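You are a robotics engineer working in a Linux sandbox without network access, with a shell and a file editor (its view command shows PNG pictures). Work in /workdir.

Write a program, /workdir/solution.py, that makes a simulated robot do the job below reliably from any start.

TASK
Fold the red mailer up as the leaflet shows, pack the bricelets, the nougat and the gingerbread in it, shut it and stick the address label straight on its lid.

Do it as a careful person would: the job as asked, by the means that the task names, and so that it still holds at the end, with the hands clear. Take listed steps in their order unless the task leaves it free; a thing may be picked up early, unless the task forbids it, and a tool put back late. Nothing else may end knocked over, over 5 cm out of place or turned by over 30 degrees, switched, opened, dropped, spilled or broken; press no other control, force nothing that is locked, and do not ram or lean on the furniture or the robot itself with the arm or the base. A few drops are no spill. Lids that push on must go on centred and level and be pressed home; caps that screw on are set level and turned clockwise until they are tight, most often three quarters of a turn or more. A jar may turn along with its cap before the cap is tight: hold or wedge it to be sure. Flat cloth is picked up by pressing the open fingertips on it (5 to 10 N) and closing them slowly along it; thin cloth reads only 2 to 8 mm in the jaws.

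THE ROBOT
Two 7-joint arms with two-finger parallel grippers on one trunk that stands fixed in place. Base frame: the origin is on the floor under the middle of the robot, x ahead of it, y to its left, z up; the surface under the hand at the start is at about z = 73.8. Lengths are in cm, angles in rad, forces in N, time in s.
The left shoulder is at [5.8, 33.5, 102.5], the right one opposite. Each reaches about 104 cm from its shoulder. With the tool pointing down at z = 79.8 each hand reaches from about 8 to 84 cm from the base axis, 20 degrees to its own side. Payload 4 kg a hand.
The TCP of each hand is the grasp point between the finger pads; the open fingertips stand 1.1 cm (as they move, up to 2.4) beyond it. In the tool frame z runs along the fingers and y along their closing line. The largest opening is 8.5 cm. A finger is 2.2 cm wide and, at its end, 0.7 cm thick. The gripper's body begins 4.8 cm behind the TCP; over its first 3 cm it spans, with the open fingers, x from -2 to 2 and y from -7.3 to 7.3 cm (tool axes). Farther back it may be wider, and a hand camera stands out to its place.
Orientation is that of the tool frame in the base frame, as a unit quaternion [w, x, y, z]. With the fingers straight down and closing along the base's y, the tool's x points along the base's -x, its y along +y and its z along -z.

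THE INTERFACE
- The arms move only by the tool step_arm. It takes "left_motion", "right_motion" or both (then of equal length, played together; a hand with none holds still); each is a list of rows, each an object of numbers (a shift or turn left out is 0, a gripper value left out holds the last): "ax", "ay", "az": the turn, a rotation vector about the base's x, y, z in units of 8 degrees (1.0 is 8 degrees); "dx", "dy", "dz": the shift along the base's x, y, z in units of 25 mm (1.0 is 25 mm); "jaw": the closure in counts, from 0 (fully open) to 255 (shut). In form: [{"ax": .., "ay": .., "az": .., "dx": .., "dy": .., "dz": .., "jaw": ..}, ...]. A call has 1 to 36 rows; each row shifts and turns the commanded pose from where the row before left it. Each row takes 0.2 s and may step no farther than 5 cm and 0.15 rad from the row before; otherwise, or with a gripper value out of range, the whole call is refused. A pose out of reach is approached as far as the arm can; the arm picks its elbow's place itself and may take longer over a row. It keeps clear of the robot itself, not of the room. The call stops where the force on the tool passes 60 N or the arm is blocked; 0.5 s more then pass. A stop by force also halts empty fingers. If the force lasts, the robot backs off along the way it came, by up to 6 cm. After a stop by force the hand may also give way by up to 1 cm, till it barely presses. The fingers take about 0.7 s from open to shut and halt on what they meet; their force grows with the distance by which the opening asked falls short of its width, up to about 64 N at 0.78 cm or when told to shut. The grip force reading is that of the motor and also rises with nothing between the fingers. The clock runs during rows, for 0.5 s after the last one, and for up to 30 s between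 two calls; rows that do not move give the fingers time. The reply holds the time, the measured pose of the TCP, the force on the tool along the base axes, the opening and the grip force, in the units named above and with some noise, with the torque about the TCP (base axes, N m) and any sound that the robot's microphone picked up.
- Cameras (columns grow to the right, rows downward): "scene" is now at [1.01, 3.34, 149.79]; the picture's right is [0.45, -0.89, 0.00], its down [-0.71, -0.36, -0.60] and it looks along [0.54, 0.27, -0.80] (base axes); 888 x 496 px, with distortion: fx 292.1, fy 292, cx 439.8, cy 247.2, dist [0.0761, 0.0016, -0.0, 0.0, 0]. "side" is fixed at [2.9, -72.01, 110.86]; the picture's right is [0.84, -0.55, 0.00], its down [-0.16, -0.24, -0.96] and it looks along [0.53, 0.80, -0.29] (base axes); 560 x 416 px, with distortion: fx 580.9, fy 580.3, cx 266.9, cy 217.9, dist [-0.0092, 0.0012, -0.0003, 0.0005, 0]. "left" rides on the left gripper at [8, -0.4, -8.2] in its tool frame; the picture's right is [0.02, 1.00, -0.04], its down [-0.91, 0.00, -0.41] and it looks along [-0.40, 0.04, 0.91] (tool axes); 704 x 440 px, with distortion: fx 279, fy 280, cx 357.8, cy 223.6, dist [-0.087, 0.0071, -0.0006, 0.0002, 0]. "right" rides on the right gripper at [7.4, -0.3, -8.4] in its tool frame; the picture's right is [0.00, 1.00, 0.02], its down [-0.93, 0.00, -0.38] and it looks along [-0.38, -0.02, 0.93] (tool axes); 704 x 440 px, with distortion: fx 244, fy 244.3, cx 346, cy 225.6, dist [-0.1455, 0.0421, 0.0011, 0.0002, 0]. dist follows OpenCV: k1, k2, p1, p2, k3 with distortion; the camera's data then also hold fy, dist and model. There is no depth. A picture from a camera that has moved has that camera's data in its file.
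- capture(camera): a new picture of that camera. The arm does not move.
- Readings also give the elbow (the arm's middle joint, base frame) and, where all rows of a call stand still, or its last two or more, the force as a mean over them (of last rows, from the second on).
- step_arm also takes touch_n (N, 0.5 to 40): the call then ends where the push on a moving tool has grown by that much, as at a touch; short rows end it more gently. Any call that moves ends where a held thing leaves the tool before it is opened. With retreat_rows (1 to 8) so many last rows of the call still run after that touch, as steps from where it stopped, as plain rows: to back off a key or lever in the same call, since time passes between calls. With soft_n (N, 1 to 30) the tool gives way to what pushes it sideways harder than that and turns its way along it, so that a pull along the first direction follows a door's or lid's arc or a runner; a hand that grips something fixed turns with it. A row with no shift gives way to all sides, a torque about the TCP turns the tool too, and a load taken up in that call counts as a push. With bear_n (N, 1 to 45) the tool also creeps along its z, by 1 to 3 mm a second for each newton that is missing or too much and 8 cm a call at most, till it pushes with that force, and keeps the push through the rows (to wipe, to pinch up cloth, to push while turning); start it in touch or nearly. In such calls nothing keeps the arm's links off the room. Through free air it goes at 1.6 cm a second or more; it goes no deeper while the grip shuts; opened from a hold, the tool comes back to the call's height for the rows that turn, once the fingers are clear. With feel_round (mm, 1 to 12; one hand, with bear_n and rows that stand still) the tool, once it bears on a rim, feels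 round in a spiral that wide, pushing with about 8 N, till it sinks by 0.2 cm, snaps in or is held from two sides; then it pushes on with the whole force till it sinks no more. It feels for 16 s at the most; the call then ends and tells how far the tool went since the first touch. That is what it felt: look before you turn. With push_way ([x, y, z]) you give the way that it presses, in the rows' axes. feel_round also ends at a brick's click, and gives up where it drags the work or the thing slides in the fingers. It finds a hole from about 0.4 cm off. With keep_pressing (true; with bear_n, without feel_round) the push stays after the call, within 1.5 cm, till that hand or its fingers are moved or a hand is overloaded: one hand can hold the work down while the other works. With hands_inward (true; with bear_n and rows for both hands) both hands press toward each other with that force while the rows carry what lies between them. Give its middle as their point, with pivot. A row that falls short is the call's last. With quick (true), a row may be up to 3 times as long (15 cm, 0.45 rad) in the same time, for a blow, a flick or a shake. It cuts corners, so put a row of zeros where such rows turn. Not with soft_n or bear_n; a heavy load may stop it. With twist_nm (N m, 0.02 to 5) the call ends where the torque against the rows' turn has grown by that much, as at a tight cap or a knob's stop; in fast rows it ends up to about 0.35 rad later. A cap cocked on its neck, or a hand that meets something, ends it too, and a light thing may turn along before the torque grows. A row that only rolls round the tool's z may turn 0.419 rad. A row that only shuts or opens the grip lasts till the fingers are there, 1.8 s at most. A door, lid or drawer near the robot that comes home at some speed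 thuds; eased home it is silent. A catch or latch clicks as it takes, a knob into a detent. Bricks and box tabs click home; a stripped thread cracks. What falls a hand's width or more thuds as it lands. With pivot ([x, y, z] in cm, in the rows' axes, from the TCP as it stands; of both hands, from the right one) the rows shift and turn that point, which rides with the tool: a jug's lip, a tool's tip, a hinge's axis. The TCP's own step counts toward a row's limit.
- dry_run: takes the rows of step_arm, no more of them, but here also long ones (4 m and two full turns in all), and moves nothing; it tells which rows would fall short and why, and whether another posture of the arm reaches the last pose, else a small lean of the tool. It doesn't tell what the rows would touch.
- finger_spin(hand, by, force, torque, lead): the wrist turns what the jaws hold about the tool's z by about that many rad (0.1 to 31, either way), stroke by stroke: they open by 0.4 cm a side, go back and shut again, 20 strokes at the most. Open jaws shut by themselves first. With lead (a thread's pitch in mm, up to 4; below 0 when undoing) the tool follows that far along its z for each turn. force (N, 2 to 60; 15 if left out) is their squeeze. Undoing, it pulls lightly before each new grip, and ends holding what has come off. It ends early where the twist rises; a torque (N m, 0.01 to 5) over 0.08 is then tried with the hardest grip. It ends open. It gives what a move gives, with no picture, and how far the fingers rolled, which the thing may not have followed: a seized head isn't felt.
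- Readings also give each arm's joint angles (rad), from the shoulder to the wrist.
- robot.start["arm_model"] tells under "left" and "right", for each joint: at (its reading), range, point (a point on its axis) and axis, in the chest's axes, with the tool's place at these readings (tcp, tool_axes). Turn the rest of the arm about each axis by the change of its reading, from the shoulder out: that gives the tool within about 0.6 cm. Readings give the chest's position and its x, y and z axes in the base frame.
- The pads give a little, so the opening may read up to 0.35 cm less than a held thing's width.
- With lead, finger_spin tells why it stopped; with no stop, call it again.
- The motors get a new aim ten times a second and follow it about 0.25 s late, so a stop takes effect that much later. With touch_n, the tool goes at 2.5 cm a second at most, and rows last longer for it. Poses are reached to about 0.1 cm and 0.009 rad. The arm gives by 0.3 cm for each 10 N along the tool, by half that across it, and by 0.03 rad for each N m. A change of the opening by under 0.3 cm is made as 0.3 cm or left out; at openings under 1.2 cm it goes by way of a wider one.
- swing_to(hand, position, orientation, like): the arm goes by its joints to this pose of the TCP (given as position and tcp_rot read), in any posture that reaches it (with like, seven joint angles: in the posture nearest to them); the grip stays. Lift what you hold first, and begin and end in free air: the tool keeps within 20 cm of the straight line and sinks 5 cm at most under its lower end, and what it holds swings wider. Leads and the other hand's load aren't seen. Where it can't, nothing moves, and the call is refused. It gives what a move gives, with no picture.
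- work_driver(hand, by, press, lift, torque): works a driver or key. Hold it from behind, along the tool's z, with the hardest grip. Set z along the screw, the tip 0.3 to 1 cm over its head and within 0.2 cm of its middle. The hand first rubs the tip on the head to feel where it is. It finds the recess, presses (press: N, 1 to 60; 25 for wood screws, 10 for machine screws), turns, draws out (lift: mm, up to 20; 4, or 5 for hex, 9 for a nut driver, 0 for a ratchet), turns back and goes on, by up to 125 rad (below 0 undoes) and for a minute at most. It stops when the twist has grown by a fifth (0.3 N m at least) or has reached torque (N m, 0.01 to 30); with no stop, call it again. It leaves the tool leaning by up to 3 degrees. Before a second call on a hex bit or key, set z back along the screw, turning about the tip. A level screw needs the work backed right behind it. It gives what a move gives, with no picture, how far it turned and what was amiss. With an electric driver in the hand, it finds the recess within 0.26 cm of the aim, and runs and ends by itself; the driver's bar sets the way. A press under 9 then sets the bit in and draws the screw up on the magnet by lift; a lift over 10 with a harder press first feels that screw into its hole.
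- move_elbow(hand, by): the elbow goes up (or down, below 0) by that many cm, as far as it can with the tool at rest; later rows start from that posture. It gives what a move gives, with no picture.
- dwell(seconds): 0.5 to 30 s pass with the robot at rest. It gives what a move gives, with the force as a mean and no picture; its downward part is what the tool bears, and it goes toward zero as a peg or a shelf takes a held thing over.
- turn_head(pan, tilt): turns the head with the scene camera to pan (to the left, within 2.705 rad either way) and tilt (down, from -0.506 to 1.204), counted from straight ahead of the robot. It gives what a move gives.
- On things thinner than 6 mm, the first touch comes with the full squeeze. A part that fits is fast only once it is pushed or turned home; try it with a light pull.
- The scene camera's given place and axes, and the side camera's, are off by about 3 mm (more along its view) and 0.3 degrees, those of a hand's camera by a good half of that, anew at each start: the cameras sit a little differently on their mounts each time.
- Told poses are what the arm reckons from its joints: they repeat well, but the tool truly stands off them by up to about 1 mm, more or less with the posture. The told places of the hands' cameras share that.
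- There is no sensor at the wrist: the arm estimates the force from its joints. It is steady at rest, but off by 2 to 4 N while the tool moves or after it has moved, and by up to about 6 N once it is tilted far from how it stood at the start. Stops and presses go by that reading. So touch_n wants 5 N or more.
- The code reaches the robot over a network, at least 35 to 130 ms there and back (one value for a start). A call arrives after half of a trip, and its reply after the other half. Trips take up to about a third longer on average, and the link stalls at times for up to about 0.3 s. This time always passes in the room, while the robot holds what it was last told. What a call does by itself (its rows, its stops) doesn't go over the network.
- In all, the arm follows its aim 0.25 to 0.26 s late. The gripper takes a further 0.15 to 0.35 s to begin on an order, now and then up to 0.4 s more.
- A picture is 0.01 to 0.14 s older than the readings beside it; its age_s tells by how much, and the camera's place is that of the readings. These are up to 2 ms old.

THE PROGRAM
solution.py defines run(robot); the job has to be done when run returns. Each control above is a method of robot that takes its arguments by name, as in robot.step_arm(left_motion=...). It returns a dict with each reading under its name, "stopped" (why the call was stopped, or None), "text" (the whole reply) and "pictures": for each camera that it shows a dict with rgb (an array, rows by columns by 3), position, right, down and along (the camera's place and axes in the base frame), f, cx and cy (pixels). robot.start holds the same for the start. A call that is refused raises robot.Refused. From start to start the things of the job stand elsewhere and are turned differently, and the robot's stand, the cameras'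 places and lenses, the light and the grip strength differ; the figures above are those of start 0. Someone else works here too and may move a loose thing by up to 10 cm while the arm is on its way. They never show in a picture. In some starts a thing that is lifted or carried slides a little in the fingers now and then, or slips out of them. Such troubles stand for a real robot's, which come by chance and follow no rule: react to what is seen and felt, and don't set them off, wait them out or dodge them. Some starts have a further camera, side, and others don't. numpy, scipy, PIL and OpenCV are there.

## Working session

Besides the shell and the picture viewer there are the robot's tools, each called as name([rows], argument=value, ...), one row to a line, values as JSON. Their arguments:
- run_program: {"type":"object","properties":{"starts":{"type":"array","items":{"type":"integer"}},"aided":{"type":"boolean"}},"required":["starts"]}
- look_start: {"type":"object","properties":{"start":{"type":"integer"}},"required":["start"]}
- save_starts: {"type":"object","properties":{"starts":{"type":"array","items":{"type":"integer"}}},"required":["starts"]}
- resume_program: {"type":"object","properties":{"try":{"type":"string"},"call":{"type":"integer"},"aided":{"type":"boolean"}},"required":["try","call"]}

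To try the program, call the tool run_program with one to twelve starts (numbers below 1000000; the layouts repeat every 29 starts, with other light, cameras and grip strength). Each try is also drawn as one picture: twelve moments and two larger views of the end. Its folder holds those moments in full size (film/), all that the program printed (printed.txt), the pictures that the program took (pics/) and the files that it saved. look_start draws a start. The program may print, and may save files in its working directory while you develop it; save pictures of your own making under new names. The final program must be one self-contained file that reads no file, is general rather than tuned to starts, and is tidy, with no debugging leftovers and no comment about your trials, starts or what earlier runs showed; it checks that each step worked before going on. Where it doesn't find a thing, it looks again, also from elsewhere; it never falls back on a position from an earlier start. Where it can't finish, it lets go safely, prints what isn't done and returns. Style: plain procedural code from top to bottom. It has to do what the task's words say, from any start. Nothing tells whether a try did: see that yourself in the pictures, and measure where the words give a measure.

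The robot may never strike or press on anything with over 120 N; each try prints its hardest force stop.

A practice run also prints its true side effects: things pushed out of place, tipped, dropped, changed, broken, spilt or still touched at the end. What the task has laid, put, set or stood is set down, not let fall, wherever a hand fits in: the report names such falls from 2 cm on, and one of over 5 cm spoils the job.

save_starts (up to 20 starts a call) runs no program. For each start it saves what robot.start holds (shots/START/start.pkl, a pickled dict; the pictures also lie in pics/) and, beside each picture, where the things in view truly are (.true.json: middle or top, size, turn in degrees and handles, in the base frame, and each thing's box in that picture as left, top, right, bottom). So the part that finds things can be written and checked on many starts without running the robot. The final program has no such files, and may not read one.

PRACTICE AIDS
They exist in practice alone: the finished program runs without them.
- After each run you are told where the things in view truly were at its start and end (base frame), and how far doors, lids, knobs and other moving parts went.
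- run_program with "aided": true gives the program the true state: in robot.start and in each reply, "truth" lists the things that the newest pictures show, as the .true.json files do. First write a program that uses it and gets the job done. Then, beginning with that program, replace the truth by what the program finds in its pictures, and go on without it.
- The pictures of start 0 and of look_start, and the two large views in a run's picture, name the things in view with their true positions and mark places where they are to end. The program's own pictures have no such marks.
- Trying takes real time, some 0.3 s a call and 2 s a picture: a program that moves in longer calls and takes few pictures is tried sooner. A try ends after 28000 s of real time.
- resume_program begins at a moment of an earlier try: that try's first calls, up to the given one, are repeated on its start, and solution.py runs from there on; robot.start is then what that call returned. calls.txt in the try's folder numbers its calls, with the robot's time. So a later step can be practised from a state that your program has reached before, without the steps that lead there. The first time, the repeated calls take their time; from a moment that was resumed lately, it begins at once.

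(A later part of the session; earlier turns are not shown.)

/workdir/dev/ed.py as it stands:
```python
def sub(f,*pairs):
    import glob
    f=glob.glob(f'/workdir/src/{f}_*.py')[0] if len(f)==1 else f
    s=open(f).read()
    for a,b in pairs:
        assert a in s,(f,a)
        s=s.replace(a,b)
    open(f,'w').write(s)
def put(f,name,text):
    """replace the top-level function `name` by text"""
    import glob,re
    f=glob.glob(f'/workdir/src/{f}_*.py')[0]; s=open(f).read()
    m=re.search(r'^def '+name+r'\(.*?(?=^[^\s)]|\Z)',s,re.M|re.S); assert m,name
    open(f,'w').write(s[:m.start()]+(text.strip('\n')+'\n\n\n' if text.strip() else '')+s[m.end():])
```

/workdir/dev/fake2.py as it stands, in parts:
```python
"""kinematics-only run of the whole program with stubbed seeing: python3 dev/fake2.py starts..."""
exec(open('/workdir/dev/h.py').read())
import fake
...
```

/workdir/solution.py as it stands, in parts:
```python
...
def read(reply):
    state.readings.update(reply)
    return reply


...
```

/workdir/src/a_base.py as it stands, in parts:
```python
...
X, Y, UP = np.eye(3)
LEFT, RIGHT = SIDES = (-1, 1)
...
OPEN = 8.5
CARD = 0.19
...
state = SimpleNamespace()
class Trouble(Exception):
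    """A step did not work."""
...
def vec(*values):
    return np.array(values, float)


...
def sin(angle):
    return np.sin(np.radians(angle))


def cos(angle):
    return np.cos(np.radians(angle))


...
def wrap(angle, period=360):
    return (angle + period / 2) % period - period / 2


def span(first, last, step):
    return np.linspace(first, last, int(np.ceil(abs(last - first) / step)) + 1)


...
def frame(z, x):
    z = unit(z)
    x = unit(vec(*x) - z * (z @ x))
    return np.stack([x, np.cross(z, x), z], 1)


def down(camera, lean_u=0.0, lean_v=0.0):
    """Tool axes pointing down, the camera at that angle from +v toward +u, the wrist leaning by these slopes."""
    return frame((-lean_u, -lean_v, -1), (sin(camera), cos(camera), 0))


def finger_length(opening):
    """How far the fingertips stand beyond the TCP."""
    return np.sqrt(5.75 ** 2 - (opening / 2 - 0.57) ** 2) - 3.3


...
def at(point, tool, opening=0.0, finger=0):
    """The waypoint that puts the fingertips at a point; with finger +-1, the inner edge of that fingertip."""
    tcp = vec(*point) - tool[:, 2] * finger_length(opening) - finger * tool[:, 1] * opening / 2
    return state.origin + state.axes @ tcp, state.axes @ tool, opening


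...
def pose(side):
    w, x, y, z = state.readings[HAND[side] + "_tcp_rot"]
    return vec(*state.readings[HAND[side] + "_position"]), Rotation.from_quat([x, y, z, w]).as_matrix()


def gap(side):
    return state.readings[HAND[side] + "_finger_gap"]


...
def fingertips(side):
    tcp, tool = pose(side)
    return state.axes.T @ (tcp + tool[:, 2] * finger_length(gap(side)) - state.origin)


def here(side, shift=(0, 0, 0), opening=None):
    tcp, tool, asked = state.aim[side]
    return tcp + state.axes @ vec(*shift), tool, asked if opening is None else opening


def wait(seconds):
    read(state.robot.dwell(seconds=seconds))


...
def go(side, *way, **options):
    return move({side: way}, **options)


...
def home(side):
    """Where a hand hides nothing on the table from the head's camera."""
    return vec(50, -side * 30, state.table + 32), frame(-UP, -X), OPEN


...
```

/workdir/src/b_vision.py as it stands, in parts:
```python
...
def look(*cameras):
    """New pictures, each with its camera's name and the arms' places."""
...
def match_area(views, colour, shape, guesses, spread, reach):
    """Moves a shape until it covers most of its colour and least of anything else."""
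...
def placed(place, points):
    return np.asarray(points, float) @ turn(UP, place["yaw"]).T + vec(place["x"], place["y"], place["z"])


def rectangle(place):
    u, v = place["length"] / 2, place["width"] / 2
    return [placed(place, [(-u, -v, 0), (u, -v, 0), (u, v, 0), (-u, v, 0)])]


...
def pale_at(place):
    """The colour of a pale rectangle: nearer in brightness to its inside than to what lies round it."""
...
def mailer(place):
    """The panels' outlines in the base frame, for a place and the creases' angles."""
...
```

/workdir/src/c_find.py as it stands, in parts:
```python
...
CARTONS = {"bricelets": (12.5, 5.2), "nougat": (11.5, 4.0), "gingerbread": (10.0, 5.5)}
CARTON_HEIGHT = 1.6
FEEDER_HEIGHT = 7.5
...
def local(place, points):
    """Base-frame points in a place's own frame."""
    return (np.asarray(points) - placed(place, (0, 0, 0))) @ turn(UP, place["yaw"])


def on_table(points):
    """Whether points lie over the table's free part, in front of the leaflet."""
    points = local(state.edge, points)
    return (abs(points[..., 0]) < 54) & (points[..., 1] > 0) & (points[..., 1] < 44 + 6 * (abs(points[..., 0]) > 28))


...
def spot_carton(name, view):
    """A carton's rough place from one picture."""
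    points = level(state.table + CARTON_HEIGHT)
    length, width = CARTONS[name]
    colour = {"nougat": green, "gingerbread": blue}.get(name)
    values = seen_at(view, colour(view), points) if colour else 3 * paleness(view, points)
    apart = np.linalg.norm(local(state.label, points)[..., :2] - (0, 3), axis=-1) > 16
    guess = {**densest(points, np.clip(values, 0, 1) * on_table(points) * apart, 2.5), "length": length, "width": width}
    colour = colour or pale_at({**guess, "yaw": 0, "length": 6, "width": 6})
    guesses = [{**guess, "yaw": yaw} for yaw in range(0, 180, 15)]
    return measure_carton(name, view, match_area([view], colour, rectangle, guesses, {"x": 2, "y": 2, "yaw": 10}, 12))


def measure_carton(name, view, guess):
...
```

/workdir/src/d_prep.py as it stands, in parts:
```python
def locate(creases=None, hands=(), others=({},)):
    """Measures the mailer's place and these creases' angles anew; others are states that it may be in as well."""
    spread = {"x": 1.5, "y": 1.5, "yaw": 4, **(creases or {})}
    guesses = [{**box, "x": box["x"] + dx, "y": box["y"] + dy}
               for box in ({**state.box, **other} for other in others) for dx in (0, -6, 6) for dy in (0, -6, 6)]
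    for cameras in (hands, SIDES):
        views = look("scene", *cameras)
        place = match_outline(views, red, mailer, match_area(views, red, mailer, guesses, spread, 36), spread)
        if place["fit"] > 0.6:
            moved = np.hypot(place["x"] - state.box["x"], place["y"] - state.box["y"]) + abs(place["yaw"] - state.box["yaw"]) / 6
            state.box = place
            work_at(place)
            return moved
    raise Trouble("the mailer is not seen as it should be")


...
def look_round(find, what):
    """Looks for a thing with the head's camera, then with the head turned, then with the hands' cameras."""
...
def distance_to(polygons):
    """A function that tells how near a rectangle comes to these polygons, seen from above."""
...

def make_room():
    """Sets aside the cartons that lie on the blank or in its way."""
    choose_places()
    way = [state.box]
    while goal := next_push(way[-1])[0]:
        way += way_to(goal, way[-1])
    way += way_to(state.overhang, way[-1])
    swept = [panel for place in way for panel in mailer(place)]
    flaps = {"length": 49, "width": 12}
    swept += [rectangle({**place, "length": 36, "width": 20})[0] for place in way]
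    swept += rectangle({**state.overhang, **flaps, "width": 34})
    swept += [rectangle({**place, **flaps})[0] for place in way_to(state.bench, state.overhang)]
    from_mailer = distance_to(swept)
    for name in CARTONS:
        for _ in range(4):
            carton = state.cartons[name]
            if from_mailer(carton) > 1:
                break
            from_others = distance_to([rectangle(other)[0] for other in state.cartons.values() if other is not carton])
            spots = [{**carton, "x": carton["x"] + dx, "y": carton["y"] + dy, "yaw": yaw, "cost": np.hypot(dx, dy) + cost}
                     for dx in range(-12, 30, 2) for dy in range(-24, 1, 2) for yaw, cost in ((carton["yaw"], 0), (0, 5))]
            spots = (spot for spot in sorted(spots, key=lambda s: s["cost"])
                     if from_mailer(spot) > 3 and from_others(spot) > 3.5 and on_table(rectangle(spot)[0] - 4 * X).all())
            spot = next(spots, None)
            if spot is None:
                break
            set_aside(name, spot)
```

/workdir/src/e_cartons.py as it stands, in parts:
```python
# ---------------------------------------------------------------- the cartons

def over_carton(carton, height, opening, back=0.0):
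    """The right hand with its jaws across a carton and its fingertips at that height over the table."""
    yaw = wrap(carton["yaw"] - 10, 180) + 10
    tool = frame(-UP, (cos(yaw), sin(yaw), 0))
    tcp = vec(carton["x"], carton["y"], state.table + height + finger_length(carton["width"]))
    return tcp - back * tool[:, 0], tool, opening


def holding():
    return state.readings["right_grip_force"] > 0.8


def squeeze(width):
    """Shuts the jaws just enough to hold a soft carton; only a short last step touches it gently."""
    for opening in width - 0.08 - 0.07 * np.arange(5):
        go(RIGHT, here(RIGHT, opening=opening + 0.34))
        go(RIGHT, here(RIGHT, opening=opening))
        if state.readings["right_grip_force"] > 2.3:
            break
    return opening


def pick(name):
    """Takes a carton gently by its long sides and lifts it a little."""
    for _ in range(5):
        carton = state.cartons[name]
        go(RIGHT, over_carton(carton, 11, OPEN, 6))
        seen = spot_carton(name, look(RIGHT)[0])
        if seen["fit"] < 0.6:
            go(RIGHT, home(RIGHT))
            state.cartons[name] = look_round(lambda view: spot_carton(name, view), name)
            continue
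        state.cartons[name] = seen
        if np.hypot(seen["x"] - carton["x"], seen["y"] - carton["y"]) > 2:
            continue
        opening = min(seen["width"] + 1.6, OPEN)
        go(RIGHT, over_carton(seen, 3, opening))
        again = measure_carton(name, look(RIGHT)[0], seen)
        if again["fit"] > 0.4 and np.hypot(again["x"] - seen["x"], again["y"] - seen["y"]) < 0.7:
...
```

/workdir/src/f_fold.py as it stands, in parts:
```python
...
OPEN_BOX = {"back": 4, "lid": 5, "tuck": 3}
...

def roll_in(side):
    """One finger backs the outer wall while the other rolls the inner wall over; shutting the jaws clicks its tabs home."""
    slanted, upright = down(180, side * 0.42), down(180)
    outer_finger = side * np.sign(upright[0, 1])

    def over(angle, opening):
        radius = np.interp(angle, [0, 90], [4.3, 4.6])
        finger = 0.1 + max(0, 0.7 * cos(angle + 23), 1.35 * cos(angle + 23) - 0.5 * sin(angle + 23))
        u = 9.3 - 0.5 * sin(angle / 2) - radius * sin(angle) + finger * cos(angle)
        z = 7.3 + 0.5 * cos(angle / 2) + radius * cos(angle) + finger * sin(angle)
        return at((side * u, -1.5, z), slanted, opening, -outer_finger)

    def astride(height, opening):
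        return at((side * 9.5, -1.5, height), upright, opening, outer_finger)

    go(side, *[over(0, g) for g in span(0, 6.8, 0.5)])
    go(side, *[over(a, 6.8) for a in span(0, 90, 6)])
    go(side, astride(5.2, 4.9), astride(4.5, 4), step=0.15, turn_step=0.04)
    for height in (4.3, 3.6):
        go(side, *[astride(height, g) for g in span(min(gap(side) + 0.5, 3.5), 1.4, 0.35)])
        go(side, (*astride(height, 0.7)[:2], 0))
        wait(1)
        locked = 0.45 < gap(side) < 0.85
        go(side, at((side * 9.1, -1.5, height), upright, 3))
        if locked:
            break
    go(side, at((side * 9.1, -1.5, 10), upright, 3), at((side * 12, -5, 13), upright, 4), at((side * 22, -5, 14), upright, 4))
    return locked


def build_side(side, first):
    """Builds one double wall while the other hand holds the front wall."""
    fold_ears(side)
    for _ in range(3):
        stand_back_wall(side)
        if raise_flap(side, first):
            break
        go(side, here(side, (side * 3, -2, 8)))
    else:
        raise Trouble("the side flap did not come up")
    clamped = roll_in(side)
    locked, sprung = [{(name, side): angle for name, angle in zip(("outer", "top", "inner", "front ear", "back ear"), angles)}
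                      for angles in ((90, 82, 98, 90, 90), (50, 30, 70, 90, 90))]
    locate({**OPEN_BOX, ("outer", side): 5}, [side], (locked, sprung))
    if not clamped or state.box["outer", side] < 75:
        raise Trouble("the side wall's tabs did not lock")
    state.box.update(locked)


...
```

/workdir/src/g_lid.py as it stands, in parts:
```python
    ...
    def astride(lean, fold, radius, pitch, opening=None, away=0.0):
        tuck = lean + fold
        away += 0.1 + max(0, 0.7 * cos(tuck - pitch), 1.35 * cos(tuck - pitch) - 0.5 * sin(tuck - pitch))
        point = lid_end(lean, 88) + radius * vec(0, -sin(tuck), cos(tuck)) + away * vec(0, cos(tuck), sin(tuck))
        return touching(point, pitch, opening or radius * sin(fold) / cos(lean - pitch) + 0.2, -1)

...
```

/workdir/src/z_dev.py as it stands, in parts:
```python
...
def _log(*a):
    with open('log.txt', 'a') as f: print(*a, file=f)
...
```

```bash
cd /workdir
cat > /tmp/e.py <<'E'
import sys; sys.path.insert(0,'/workdir/dev')
from ed import *
sub('b',('''def rectangle(place):''','''def shifted(place, shift, **changes):
    return {**place, **dict(zip("xyz", placed(place, shift))), **changes}


def apart(a, b):
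    return np.hypot(a["x"] - b["x"], a["y"] - b["y"])


def rectangle(place):'''))
open('/workdir/src/e_cartons.py','w').write('''# ---------------------------------------------------------------- the cartons

def over_carton(carton, height, opening, back=0.0):
    """The right hand with its jaws across a carton and its fingertips at that height over the table."""
    yaw = wrap(carton["yaw"], 180)
    tool = frame(-UP, (cos(yaw), sin(yaw), 0))
    tcp = vec(carton["x"], carton["y"], state.table + height + finger_length(min(carton["width"], opening)))
    return tcp - back * tool[:, 0], tool, opening


def holding():
    return state.readings["right_grip_force"] > 0.6


def find_again(name):
    go(RIGHT, home(RIGHT))
    state.cartons[name] = look_round(lambda view: spot_carton(name, view), name)


def distance_to_others(name):
    return distance_to([rectangle(carton)[0] for other, carton in state.cartons.items() if other != name])


def push_clear(name, distance):
    """Pushes a carton lengthwise off or away from its neighbours."""
    carton, from_mailer = state.cartons[name], distance_to(mailer(state.box))

    def room(way):
        finger = shifted(carton, (-way * (carton["length"] / 2 + 1.8), 0, 0), length=2.2, width=2.7)
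        goal = shifted(carton, (way * 9, 0, 0))
        free = distance(finger) > 0 and on_table(rectangle(goal)[0]).all() and min(from_mailer(finger), from_mailer(goal)) > 2
        return free, distance({**goal, "length": 2.2, "width": carton["width"] + 4})

    way = max(SIDES, key=room)
    first, last = [shifted(carton, (way * (u - carton["length"] / 2), 0, 0)) for u in (-1.8, 7.9)]
    go(RIGHT, over_carton(first, 8, 0), over_carton(first, 3.5, 0))
    if not go(RIGHT, over_carton(first, 0.5, 0), touch_n=8):
        go(RIGHT, over_carton(last, 0.5, 0), step=0.8)
    go(RIGHT, here(RIGHT, (0, 0, 9)))
    find_again(name)


def gauge(name, carton):
    """Nudges a carton to and fro between the jaws: its play there tells its width better than its edges do."""
    opening, offsets = carton["width"] + 0.7, []
    go(RIGHT, here(RIGHT, opening=opening))
    for way in SIDES:
        go(RIGHT, over_carton(shifted(carton, (0, 0.85 * way, 0)), 0.4, opening), step=0.4)
        seen = measure_carton(name, look(RIGHT)[0], shifted(carton, (0, 0.5 * way, 0)))
        offsets.append(local(seen, pose(RIGHT)[0])[1])
    play = np.clip(offsets[1] - offsets[0], 0.45, 0.95)
    return shifted(carton, (0, 0.85 - play / 2, 0), width=gap(RIGHT) - play)


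def squeeze(carton):
    """Shuts the jaws just enough to hold a soft carton, in one short step from rest."""
    for opening in carton["width"] - 0.25 - 0.1 * np.arange(4):
        go(RIGHT, over_carton(carton, 0.4, opening + 0.42))
        go(RIGHT, here(RIGHT, opening=opening))
        if state.readings["right_grip_force"] > 2.3:
            break
    return opening


def pick(name):
    """Takes a carton gently by its long sides and lifts it a little."""
    for _ in range(7):
        carton = state.cartons[name]
        go(RIGHT, over_carton(carton, 11, OPEN, 6))
        seen = spot_carton(name, look(RIGHT)[0])
        if seen["fit"] < 0.6:
            find_again(name)
            continue
        state.cartons[name] = seen
        if apart(seen, carton) > 2:
            continue
        opening, distance = seen["width"] + 1.4, distance_to_others(name)
        if distance({**seen, "length": 2.2, "width": opening + 2}) == 0:
            push_clear(name, distance)
            continue
        go(RIGHT, over_carton(seen, 3.5, opening))
        again = measure_carton(name, look(RIGHT)[0], seen)
        if again["fit"] > 0.4 and apart(again, seen) < 0.7 and not go(RIGHT, over_carton(seen, 0.4, opening), touch_n=8):
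            seen = gauge(name, seen)
            go(RIGHT, over_carton(seen, 3, squeeze(seen)), step=1.5)
            if holding():
                return seen
        go(RIGHT, here(RIGHT, opening=opening))
        go(RIGHT, here(RIGHT, (0, 0, 9)))
    raise Trouble(f"the {name} could not be picked up")


def set_aside(name, spot):
    spot = {**spot, "width": pick(name)["width"]}
    grip = state.aim[RIGHT][2]
    go(RIGHT, over_carton(spot, 3, grip), step=2.5)
    if holding():
        go(RIGHT, over_carton(spot, 0.5, grip), touch_n=10)
    go(RIGHT, here(RIGHT, opening=spot["width"] + 1.4))
    go(RIGHT, here(RIGHT, (0, 0, 6)))
    find_again(name)


def pack(name):
    """Lays a carton on the pile in the middle of the box, where the wings and the tuck pass it."""
    height = max(CARD + CARTON_HEIGHT * (len(CARTONS) - len(state.cartons)) + 0.9, 1.4)
    tool = down(-90, 0, -0.09)
    for _ in range(5):
        width = pick(name)["width"]
        grip, (u, v, _) = state.aim[RIGHT][2], fingertips(RIGHT)
        go(RIGHT, here(RIGHT, (max(0, 29 - u) * (v > 0), 0, 0)), at((27, -2, 3.5), down(-90), grip))
        locate(OPEN_BOX)
        for point in ((18, -2, 9.5), (0, -2, 9.5), (0, -0.3, 7)):
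            if holding():
                go(RIGHT, at(point, tool, grip))
        if holding():
            go(RIGHT, at((0, 0.2, height), tool, grip), touch_n=12)
            go(RIGHT, here(RIGHT, opening=width + 0.6))
        opening = state.aim[RIGHT][2]
        if fingertips(RIGHT)[0] < 9:
            go(RIGHT, at((0, -0.5, 8), tool, opening), at((0, -2, 12), tool, opening), step=2)
        go(RIGHT, at((6, -2, 12), tool, OPEN))
        packed = inside(name, height + 0.7)
        go(RIGHT, at((26, -2, 12), tool, OPEN))
        if packed:
            del state.cartons[name]
            return
        find_again(name)
    raise Trouble(f"the {name} kept slipping")


def inside(name, top):
    """Whether the right hand's camera sees a carton in the box."""
    view, (length, width) = look(RIGHT)[0], CARTONS[name]
    guess = dict(zip("xyz", placed(state.box, (0, 0, top))), yaw=state.box["yaw"], length=length, width=width)
    colour = COLOURS.get(name) or pale_at(guess)
    seen = measure_carton(name, view, match_area([view], colour, rectangle, [guess], {"x": 2, "y": 2, "yaw": 20}, 12))
    return seen["fit"] > 0.4 and apart(seen, guess) < 6


''')
sub('c',('{"nougat": green, "gingerbread": blue}.get(name)','COLOURS.get(name)'),('CARTON_HEIGHT = 1.6','COLOURS = {"nougat": green, "gingerbread": blue}\nCARTON_HEIGHT = 1.6'),
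 ('    apart = np.linalg','    away = np.linalg'),('on_table(points) * apart','on_table(points) * away'),
 ('np.hypot(place["x"] - state.box["x"], place["y"] - state.box["y"])','apart(place, state.box)'))
sub('d',('distance_to([rectangle(other)[0] for other in state.cartons.values() if other is not carton])','distance_to_others(name)'))
sub('f',('''    for height in (4.3, 3.6):
        go(side, *[astride(height, g) for g in span(min(gap(side) + 0.5, 3.5), 1.4, 0.35)])
        go(side, (*astride(height, 0.7)[:2], 0))
        wait(1)
        locked = 0.45 < gap(side) < 0.85
        go(side, at((side * 9.1, -1.5, height), upright, 3))
        if locked:
            break
''','''    go(side, *[astride(4.3, g) for g in span(3.5, 2.1, 0.35)])
    for height in (3.7, 3.5, 3.3):
        go(side, astride(height, 2), astride(height, 1.5))
        go(side, (*astride(height, 0.7)[:2], 0))
        for _ in range(5):
            wait(1.5)
            if locked := gap(side) < 1:
                break
        go(side, at((side * 9.1, -1.5, height), upright, 3 if locked else 2))
        if locked:
            break
'''),('''upright, 4))
    return locked
''','''upright, 4))
'''),('    clamped = roll_in(side)','    roll_in(side)'),('if not clamped or state','if state'))
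open('/workdir/src/x_exp.py','w').write('''
def make_room():
    for name in CARTONS:
        for k in range(3):
            s = pick(name); grip = state.aim[RIGHT][2]
            wait(4)
            _log('EXP', name, f"seen {state.cartons[name]['width']:.2f} gauge {s['width']:.2f} asked {grip:.2f} gap {gap(RIGHT):.2f} F {state.readings['right_grip_force']}")
            go(RIGHT, over_carton(s, 0.5, grip))
            go(RIGHT, here(RIGHT, opening=grip + 1.4))
            go(RIGHT, here(RIGHT, (0, 0, 6)))


''')
E
python3 /tmp/e.py && dev/mk 1
```

```text
Traceback (most recent call last):
  File "/tmp/e.py", line 153, in <module>
    sub('c',('{"nougat": green, "gingerbread": blue}.get(name)','COLOURS.get(name)'),('CARTON_HEIGHT = 1.6','COLOURS = {"nougat": green, "gingerbread": blue}\nCARTON_HEIGHT = 1.6'),
    ~~~^^^^^^^^^^^^^^^^^^^^^^^^^^^^^^^^^^^^^^^^^^^^^^^^^^^^^^^^^^^^^^^^^^^^^^^^^^^^^^^^^^^^^^^^^^^^^^^^^^^^^^^^^^^^^^^^^^^^^^^^^^^^^^^^^^^^^^^^^^^^^^^^^^^^^^^^^^^^^^^^^^^^^^^^^^^^^^
  File "/workdir/dev/ed.py", line 6, in sub
    assert a in s,(f,a)
           ^^^^^^
AssertionError: ('/workdir/src/c_find.py', 'np.hypot(place["x"] - state.box["x"], place["y"] - state.box["y"])')
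```

run_program(starts=[0,1,4], aided=true)

```text
start 0: the simulator could not run this start; take another

start 1: the simulator could not run this start; take another

start 4: the simulator could not run this start; take another
```

```bash
cd /workdir && python3 - <<'E'
s=open('/tmp/e.py').read()
i=s.index("sub('c',")
s="import sys; sys.path.insert(0,'/workdir/dev')\nfrom ed import *\n"+s[i:]
s=s.replace(""",
 ('np.hypot(place["x"]""",""")
sub('d',('np.hypot(place["x"]""")
exec(s)
E
dev/mk 1 && grep -n "def apart\|def shifted\|def gauge\|EXP" solution.py; ls runs | tail -4
```

```text
402:def shifted(place, shift, **changes):
406:def apart(a, b):
810:def gauge(name, carton):
1407:            _log('EXP', name, f"seen {state.cartons[name]['width']:.2f} gauge {s['width']:.2f} asked {grip:.2f} gap {gap(RIGHT):.2f} F {state.readings['right_grip_force']}")
044_start30
045_start0
045_start1
045_start4
```

run_program(starts=[0,1,4], aided=true)

```text
start 0: the program ran to its end; ended at 245 s after 184 calls; force stops 0; side effects: gp nougat broken; gp ginger broken; picture: runs/046_start0/film.png
truly, at the start (base frame, cm): red mailer middle [41.3, 10.6, 73.9], turned -86.0 degrees; bricelets middle [34.7, -22.1, 74.6], turned -73.0 degrees; red mailer inside top [41.7, 10.7, 74.0], turned -86.0 degrees; nougat middle [46.8, -25.9, 74.6], turned 56.0 degrees; gingerbread middle [57.8, -21.2, 74.6], turned 56.0 degrees; address label middle [48.0, 40.5, 81.3], turned -64.0 degrees; red mailer left back ear middle [49.8, 22.9, 73.9], turned to 0.0 degrees (shut 90.0, open 0.0); red mailer left outer wall middle [40.4, 23.6, 73.9], turned to -0.0 degrees (shut 90.0, open 0.0); red mailer left wall top middle [40.2, 27.4, 73.9], turned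 to 0.0 degrees (shut 90.0, open 0.0); red mailer left lid wing middle [59.4, 23.1, 73.9], turned to 0.0 degrees (shut 90.0, open 0.0); red mailer left inner wall middle [40.0, 31.1, 73.9], turned to 0.0 degrees (shut 90.0, open 0.0); label feeder middle [51.4, 42.2, 77.5], turned -64.0 degrees; red mailer back wall middle [50.7, 11.2, 73.9], turned to -0.0 degrees (shut 90.0, open 0.0); red mailer right inner wall middle [42.6, -9.9, 73.9], turned to 0.0 degrees (shut 90.0, open 0.0); red mailer lid middle [60.0, 11.8, 73.9], turned to 0.0 degrees (shut 90.0, open 0.0); red mailer right wall top middle [42.4, -6.1, 73.9], turned to 0.0 degrees (shut 90.0, open 0.0)
truly, at the end (base frame, cm): red mailer middle [41.3, 10.6, 73.9], turned -86.0 degrees; bricelets middle [33.0, -22.8, 74.6], turned -75.0 degrees; red mailer inside top [41.7, 10.7, 74.0], turned -86.0 degrees; nougat middle [45.5, -25.0, 74.6], turned 53.0 degrees; gingerbread middle [56.6, -20.4, 74.6], turned 56.0 degrees; address label middle [48.0, 40.5, 81.3], turned -64.0 degrees; red mailer right inner wall middle [42.6, -9.9, 73.9], turned to -0.0 degrees (shut 90.0, open 0.0); red mailer right wall top middle [42.4, -6.1, 73.9], turned to -0.0 degrees (shut 90.0, open 0.0); red mailer right back ear middle [51.3, -0.5, 73.9], turned to 0.0 degrees (shut 90.0, open 0.0); red mailer right lid wing middle [60.8, 0.6, 73.9], turned to 0.0 degrees (shut 90.0, open 0.0); red mailer right outer wall middle [42.1, -2.3, 73.9], turned to -0.0 degrees (shut 90.0, open 0.0); label feeder middle [51.4, 42.2, 77.5], turned -64.0 degrees; red mailer right front ear middle [32.8, -1.7, 73.9], turned to 0.0 degrees (shut 90.0, open 0.0); red mailer left back ear middle [49.8, 22.9, 73.9], turned to 0.0 degrees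 (shut 90.0, open 0.0); red mailer back wall middle [50.7, 11.2, 73.9], turned to -0.0 degrees (shut 90.0, open 0.0); red mailer left inner wall middle [40.0, 31.1, 73.9], turned to -0.0 degrees (shut 90.0, open 0.0)
truly, parts that move: red mailer left back ear turns from 90 (shut) to 0 (open) degrees: 0 at the start, 0 to 0 on the way, 0 at the end; red mailer left outer wall turns from 90 (shut) to 0 (open) degrees: -0 at the start, -0 to -0 on the way, -0 at the end; red mailer left wall top turns from 90 (shut) to 0 (open) degrees: 0 at the start, 0 to 0 on the way, -0 at the end; red mailer left lid wing turns from 90 (shut) to 0 (open) degrees: 0 at the start, 0 to 0 on the way, 0 at the end; red mailer left inner wall turns from 90 (shut) to 0 (open) degrees: 0 at the start, 0 to 0 on the way, -0 at the end; red mailer back wall turns from 90 (shut) to 0 (open) degrees: -0 at the start, -0 to -0 on the way, -0 at the end; red mailer right inner wall turns from 90 (shut) to 0 (open) degrees: 0 at the start, 0 to 0 on the way, -0 at the end; red mailer lid turns from 90 (shut) to 0 (open) degrees: 0 at the start, 0 to 0 on the way, -0 at the end
The mailer is folded, packed, shut and labelled.

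start 1: the program ran to its end; ended at 255 s after 193 calls; force stops 0; side effects: none; picture: runs/046_start1/film.png
truly, at the start (base frame, cm): red mailer middle [50.9, 1.7, 74.2], turned -77.0 degrees; bricelets middle [46.6, -37.8, 75.0], turned 49.0 degrees; red mailer inside top [51.3, 1.8, 74.3], turned -77.0 degrees; nougat middle [56.7, -30.3, 74.9], turned 131.0 degrees; gingerbread middle [70.6, -25.8, 74.9], turned 1.0 degrees; address label middle [56.0, 34.0, 81.6], turned -114.0 degrees; red mailer left outer wall middle [47.9, 14.3, 74.2], turned to -0.0 degrees (shut 90.0, open 0.0); red mailer left back ear middle [57.2, 15.2, 74.2], turned to 0.0 degrees (shut 90.0, open 0.0); red mailer left wall top middle [47.0, 18.0, 74.2], turned to 0.0 degrees (shut 90.0, open 0.0); red mailer left inner wall middle [46.2, 21.7, 74.2], turned to 0.0 degrees (shut 90.0, open 0.0); label feeder middle [59.4, 32.5, 77.9], turned -114.0 degrees; red mailer back wall middle [60.1, 3.9, 74.2], turned to -0.0 degrees (shut 90.0, open 0.0); red mailer left front ear middle [39.1, 11.0, 74.2], turned to -0.0 degrees (shut 90.0, open 0.0); red mailer left lid wing middle [66.7, 17.0, 74.2], turned to 0.0 degrees (shut 90.0, open 0.0); red mailer front wall middle [41.7, -0.5, 74.2], turned to 0.0 degrees (shut 90.0, open 0.0); red mailer lid middle [69.2, 6.0, 74.2], turned to 0.0 degrees (shut 90.0, open 0.0)
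truly, at the end (base frame, cm): red mailer middle [50.9, 1.7, 74.2], turned -77.0 degrees; bricelets middle [45.0, -36.3, 75.0], turned 48.0 degrees; red mailer inside top [51.3, 1.8, 74.3], turned -77.0 degrees; nougat middle [55.7, -31.2, 74.9], turned 130.0 degrees; gingerbread middle [70.6, -24.5, 74.9], turned 1.0 degrees; address label middle [56.0, 34.0, 81.6], turned -114.0 degrees; red mailer right inner wall middle [55.6, -18.3, 74.2], turned to -0.0 degrees (shut 90.0, open 0.0); red mailer right wall top middle [54.7, -14.7, 74.2], turned to -0.0 degrees (shut 90.0, open 0.0); red mailer right back ear middle [62.6, -7.6, 74.2], turned to 0.0 degrees (shut 90.0, open 0.0); red mailer right lid wing middle [71.8, -4.9, 74.2], turned to 0.0 degrees (shut 90.0, open 0.0); red mailer right outer wall middle [53.9, -10.9, 74.2], turned to 0.0 degrees (shut 90.0, open 0.0); label feeder middle [59.4, 32.5, 77.9], turned -114.0 degrees; red mailer right front ear middle [44.5, -11.9, 74.2], turned to 0.0 degrees (shut 90.0, open 0.0); red mailer back wall middle [60.1, 3.8, 74.2], turned to -0.0 degrees (shut 90.0, open 0.0); red mailer lid middle [69.2, 6.0, 74.2], turned to -0.0 degrees (shut 90.0, open 0.0); red mailer left inner wall middle [46.2, 21.7, 74.2], turned to -0.0 degrees (shut 90.0, open 0.0)
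truly, parts that move: red mailer left outer wall turns from 90 (shut) to 0 (open) degrees: -0 at the start, -0 to -0 on the way, 0 at the end; red mailer left back ear turns from 90 (shut) to 0 (open) degrees: 0 at the start, 0 to 0 on the way, 0 at the end; red mailer left wall top turns from 90 (shut) to 0 (open) degrees: 0 at the start, 0 to 0 on the way, -0 at the end; red mailer left inner wall turns from 90 (shut) to 0 (open) degrees: 0 at the start, 0 to 0 on the way, -0 at the end; red mailer back wall turns from 90 (shut) to 0 (open) degrees: -0 at the start, -0 to -0 on the way, -0 at the end; red mailer left front ear turns from 90 (shut) to 0 (open) degrees: -0 at the start, -0 to -0 on the way, 0 at the end; red mailer left lid wing turns from 90 (shut) to 0 (open) degrees: 0 at the start, 0 to 0 on the way, 0 at the end; red mailer front wall turns from 90 (shut) to 0 (open) degrees: 0 at the start, 0 to 0 on the way, 0 at the end
The mailer is folded, packed, shut and labelled.

start 4: the program ran to its end; ended at 241 s after 178 calls; force stops 0; side effects: none; picture: runs/046_start4/film.png
truly, at the start (base frame, cm): red mailer middle [41.5, -4.6, 74.7], turned -120.0 degrees; bricelets middle [30.1, -39.3, 75.5], turned 134.0 degrees; red mailer inside top [41.8, -4.8, 74.8], turned -120.0 degrees; nougat middle [39.8, -35.6, 75.4], turned -85.0 degrees; gingerbread middle [51.1, -35.3, 75.4], turned -29.0 degrees; address label middle [52.1, 29.3, 82.1], turned -81.0 degrees; red mailer front wall middle [33.3, 0.1, 74.7], turned to 0.0 degrees (shut 90.0, open 0.0); red mailer left front ear middle [39.2, 10.2, 74.7], turned to -0.0 degrees (shut 90.0, open 0.0); red mailer right lid wing middle [52.2, -23.8, 74.7],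 turned to 0.0 degrees (shut 90.0, open 0.0); red mailer left outer wall middle [47.9, 6.6, 74.7], turned to -0.0 degrees (shut 90.0, open 0.0); red mailer right front ear middle [27.6, -10.1, 74.7], turned to -0.0 degrees (shut 90.0, open 0.0); red mailer back wall middle [49.7, -9.3, 74.7], turned to -0.0 degrees (shut 90.0, open 0.0); red mailer left wall top middle [49.8, 9.9, 74.7], turned to 0.0 degrees (shut 90.0, open 0.0); red mailer right outer wall middle [35.0, -15.9, 74.7], turned to -0.0 degrees (shut 90.0, open 0.0); red mailer left back ear middle [55.3, 0.9, 74.7], turned to 0.0 degrees (shut 90.0, open 0.0); red mailer left inner wall middle [51.7, 13.2, 74.7], turned to 0.0 degrees (shut 90.0, open 0.0)
truly, at the end (base frame, cm): red mailer middle [41.5, -4.6, 74.7], turned -120.0 degrees; bricelets middle [28.6, -40.6, 75.5], turned 135.0 degrees; red mailer inside top [41.8, -4.8, 74.8], turned -120.0 degrees; nougat middle [37.9, -35.7, 75.4], turned -84.0 degrees; gingerbread middle [50.3, -36.7, 75.4], turned -28.0 degrees; address label middle [52.1, 29.3, 82.1], turned -81.0 degrees; red mailer right lid wing middle [52.2, -23.8, 74.7], turned to 0.0 degrees (shut 90.0, open 0.0); red mailer right back ear middle [43.7, -19.4, 74.7], turned to 0.0 degrees (shut 90.0, open 0.0); red mailer right inner wall middle [31.2, -22.4, 74.7], turned to 0.0 degrees (shut 90.0, open 0.0); red mailer tuck flap middle [65.6, -18.5, 74.7], turned to -0.0 degrees (shut 90.0, open 0.0); red mailer lid middle [57.7, -14.0, 74.7], turned to 0.0 degrees (shut 90.0, open 0.0); red mailer right wall top middle [33.1, -19.2, 74.7], turned to 0.0 degrees (shut 90.0, open 0.0); red mailer right outer wall middle [35.0, -15.9, 74.7], turned to -0.0 degrees (shut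 90.0, open 0.0); label feeder middle [55.8, 29.8, 78.4], turned -81.0 degrees; red mailer back wall middle [49.7, -9.3, 74.7], turned to -0.0 degrees (shut 90.0, open 0.0); red mailer left inner wall middle [51.7, 13.2, 74.7], turned to 0.0 degrees (shut 90.0, open 0.0)
truly, parts that move: red mailer front wall turns from 90 (shut) to 0 (open) degrees: 0 at the start, 0 to 0 on the way, 0 at the end; red mailer left front ear turns from 90 (shut) to 0 (open) degrees: -0 at the start, -0 to -0 on the way, -0 at the end; red mailer right lid wing turns from 90 (shut) to 0 (open) degrees: 0 at the start, 0 to 0 on the way, 0 at the end; red mailer left outer wall turns from 90 (shut) to 0 (open) degrees: -0 at the start, -0 to -0 on the way, -0 at the end; red mailer right front ear turns from 90 (shut) to 0 (open) degrees: -0 at the start, -0 to -0 on the way, -0 at the end; red mailer back wall turns from 90 (shut) to 0 (open) degrees: -0 at the start, -0 to -0 on the way, -0 at the end; red mailer left wall top turns from 90 (shut) to 0 (open) degrees: 0 at the start, 0 to 0 on the way, 0 at the end; red mailer right outer wall turns from 90 (shut) to 0 (open) degrees: -0 at the start, -0 to -0 on the way, -0 at the end
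The mailer is folded, packed, shut and labelled.
```

```bash
cd /workdir && for s in 0 1 4; do echo "== $s"; W=90 dev/lg 046 $s 1 'EXP|heard|STOP|push_clear'; done; W=70 dev/lg 046 0 1 'squeeze|pick.*2\.[89]\)|pick.*3\.[01]\)|EXP|heard' | sed 's/F(.*//' | sed -n 13,45p
```

```text
== 0
EXP bricelets seen 5.13 gauge 5.26 asked 5.01 gap 5.08 F 4.1
EXP bricelets seen 5.12 gauge 5.20 asked 4.95 gap 5.04 F 4.5
EXP bricelets seen 5.07 gauge 5.15 asked 4.90 gap 5.00 F 4.8
EXP nougat seen 3.84 gauge 3.82 asked 3.57 gap 3.47 F 5.1
!TEXT heard: crack
EXP nougat seen 3.68 gauge 3.79 asked 3.44 gap 3.37 F 5.6
EXP nougat seen 3.56 gauge 3.55 asked 3.30 gap 3.40 F 3.6
!STOP stopped in row 1 (right hand): the held thing left the tool; the commanded pose is n
!TEXT heard: crack
EXP gingerbread seen 5.24 gauge 5.21 asked 4.76 gap 4.84 F 3.2
EXP gingerbread seen 4.94 gauge 4.92 asked 4.67 gap 4.81 F 5.3
EXP gingerbread seen 4.94 gauge 4.92 asked 4.67 gap 4.72 F 7.5
== 1
EXP bricelets seen 5.15 gauge 5.23 asked 4.98 gap 5.12 F 4.3
!STOP stopped in row 2 (right hand): the held thing left the tool; the commanded pose is n
EXP bricelets seen 5.06 gauge 5.19 asked 4.94 gap 5.04 F 3.4
EXP bricelets seen 5.06 gauge 5.14 asked 4.89 gap 5.04 F 5.6
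EXP nougat seen 3.94 gauge 3.73 asked 3.48 gap 3.69 F 6.5
EXP nougat seen 3.95 gauge 3.79 asked 3.54 gap 3.69 F 5.0
EXP nougat seen 3.95 gauge 3.88 asked 3.63 gap 3.72 F 2.5
!STOP stopped in row 1 (right hand): the held thing left the tool; the commanded pose is n
EXP gingerbread seen 5.29 gauge 5.20 asked 4.95 gap 5.16 F 4.8
EXP gingerbread seen 5.30 gauge 5.21 asked 4.96 gap 5.16 F 3.9
EXP gingerbread seen 5.30 gauge 5.23 asked 4.98 gap 5.16 F 4.8
== 4
EXP bricelets seen 5.11 gauge 5.23 asked 4.98 gap 5.16 F 9.9
EXP bricelets seen 5.12 gauge 5.25 asked 5.00 gap 5.16 F 6.4
EXP bricelets seen 5.11 gauge 5.18 asked 4.93 gap 5.16 F 10.4
EXP nougat seen 4.13 gauge 4.38 asked 4.13 gap 4.24 F 4.8
EXP nougat seen 4.16 gauge 4.32 asked 4.07 gap 4.24 F 9.8
EXP nougat seen 4.15 gauge 4.33 asked 4.08 gap 4.24 F 6.2
EXP gingerbread seen 5.30 gauge 5.35 asked 5.10 gap 5.32 F 10.2
EXP gingerbread seen 5.29 gauge 5.32 asked 5.07 gap 5.32 F 12.9
EXP gingerbread seen 5.29 gauge 5.40 asked 5.15 gap 5.32 F 9.0
#79 pick:848 R(36.4 2.6 2.8) g5.33/0.1 
#87 squeeze:825 R(36.2 2.4 -0.4) g4.00/0.0 
#88 squeeze:826 R(36.2 2.3 -0.5) g3.47/5.4 
EXP nougat seen 3.84 gauge 3.82 asked 3.57 gap 3.47 F 5.1
#104 squeeze:825 R(35.9 1.9 -0.5) g3.92/0.0 
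#105 squeeze:826 R(35.9 1.9 -0.5) g3.56/1.9 
#106 squeeze:825 R(35.9 1.8 -0.6) g3.89/0.2 
#107 squeeze:826 R(35.9 1.8 -0.6) g3.31/6.6 
!TEXT heard: crack
EXP nougat seen 3.68 gauge 3.79 asked 3.44 gap 3.37 F 5.6
#115 pick:848 R(35.8 1.9 2.8) g5.00/0.0 
#123 squeeze:825 R(35.5 1.5 -0.5) g3.73/0.1 
#124 squeeze:826 R(35.5 1.5 -0.5) g3.40/3.2 
EXP nougat seen 3.56 gauge 3.55 asked 3.30 gap 3.40 F 3.6
#132 pick:848 R(32.5 14.1 2.8) g6.64/0.0 
#140 squeeze:825 R(32.1 13.7 -0.5) g5.44/0.1 
#141 squeeze:826 R(32.1 13.7 -0.3) g5.96/0.1 
!TEXT heard: crack
#142 squeeze:825 R(32.1 13.7 -0.5) g5.33/0.1 
#143 squeeze:826 R(32.1 13.7 -0.5) g4.88/1.8 
#144 squeeze:825 R(32.1 13.7 -0.5) g5.17/0.1 
#145 squeeze:826 R(32.1 13.7 -0.5) g4.84/3.2 
EXP gingerbread seen 5.24 gauge 5.21 asked 4.76 gap 4.84 F 3.2
#153 pick:848 R(32.2 13.6 2.8) g6.41/0.0 
#161 squeeze:825 R(31.9 13.3 -0.5) g5.08/0.1 
#162 squeeze:826 R(31.9 13.3 -0.5) g4.81/6.4 
EXP gingerbread seen 4.94 gauge 4.92 asked 4.67 gap 4.81 F 5.3
#170 pick:848 R(31.8 13.3 3.0) g6.32/0.0 
#178 squeeze:825 R(31.6 12.8 -0.5) g5.11/0.1 
#179 squeeze:826 R(31.6 12.8 -0.5) g4.72/8.1 
EXP gingerbread seen 4.94 gauge 4.92 asked 4.67 gap 4.72 F 7.5
```

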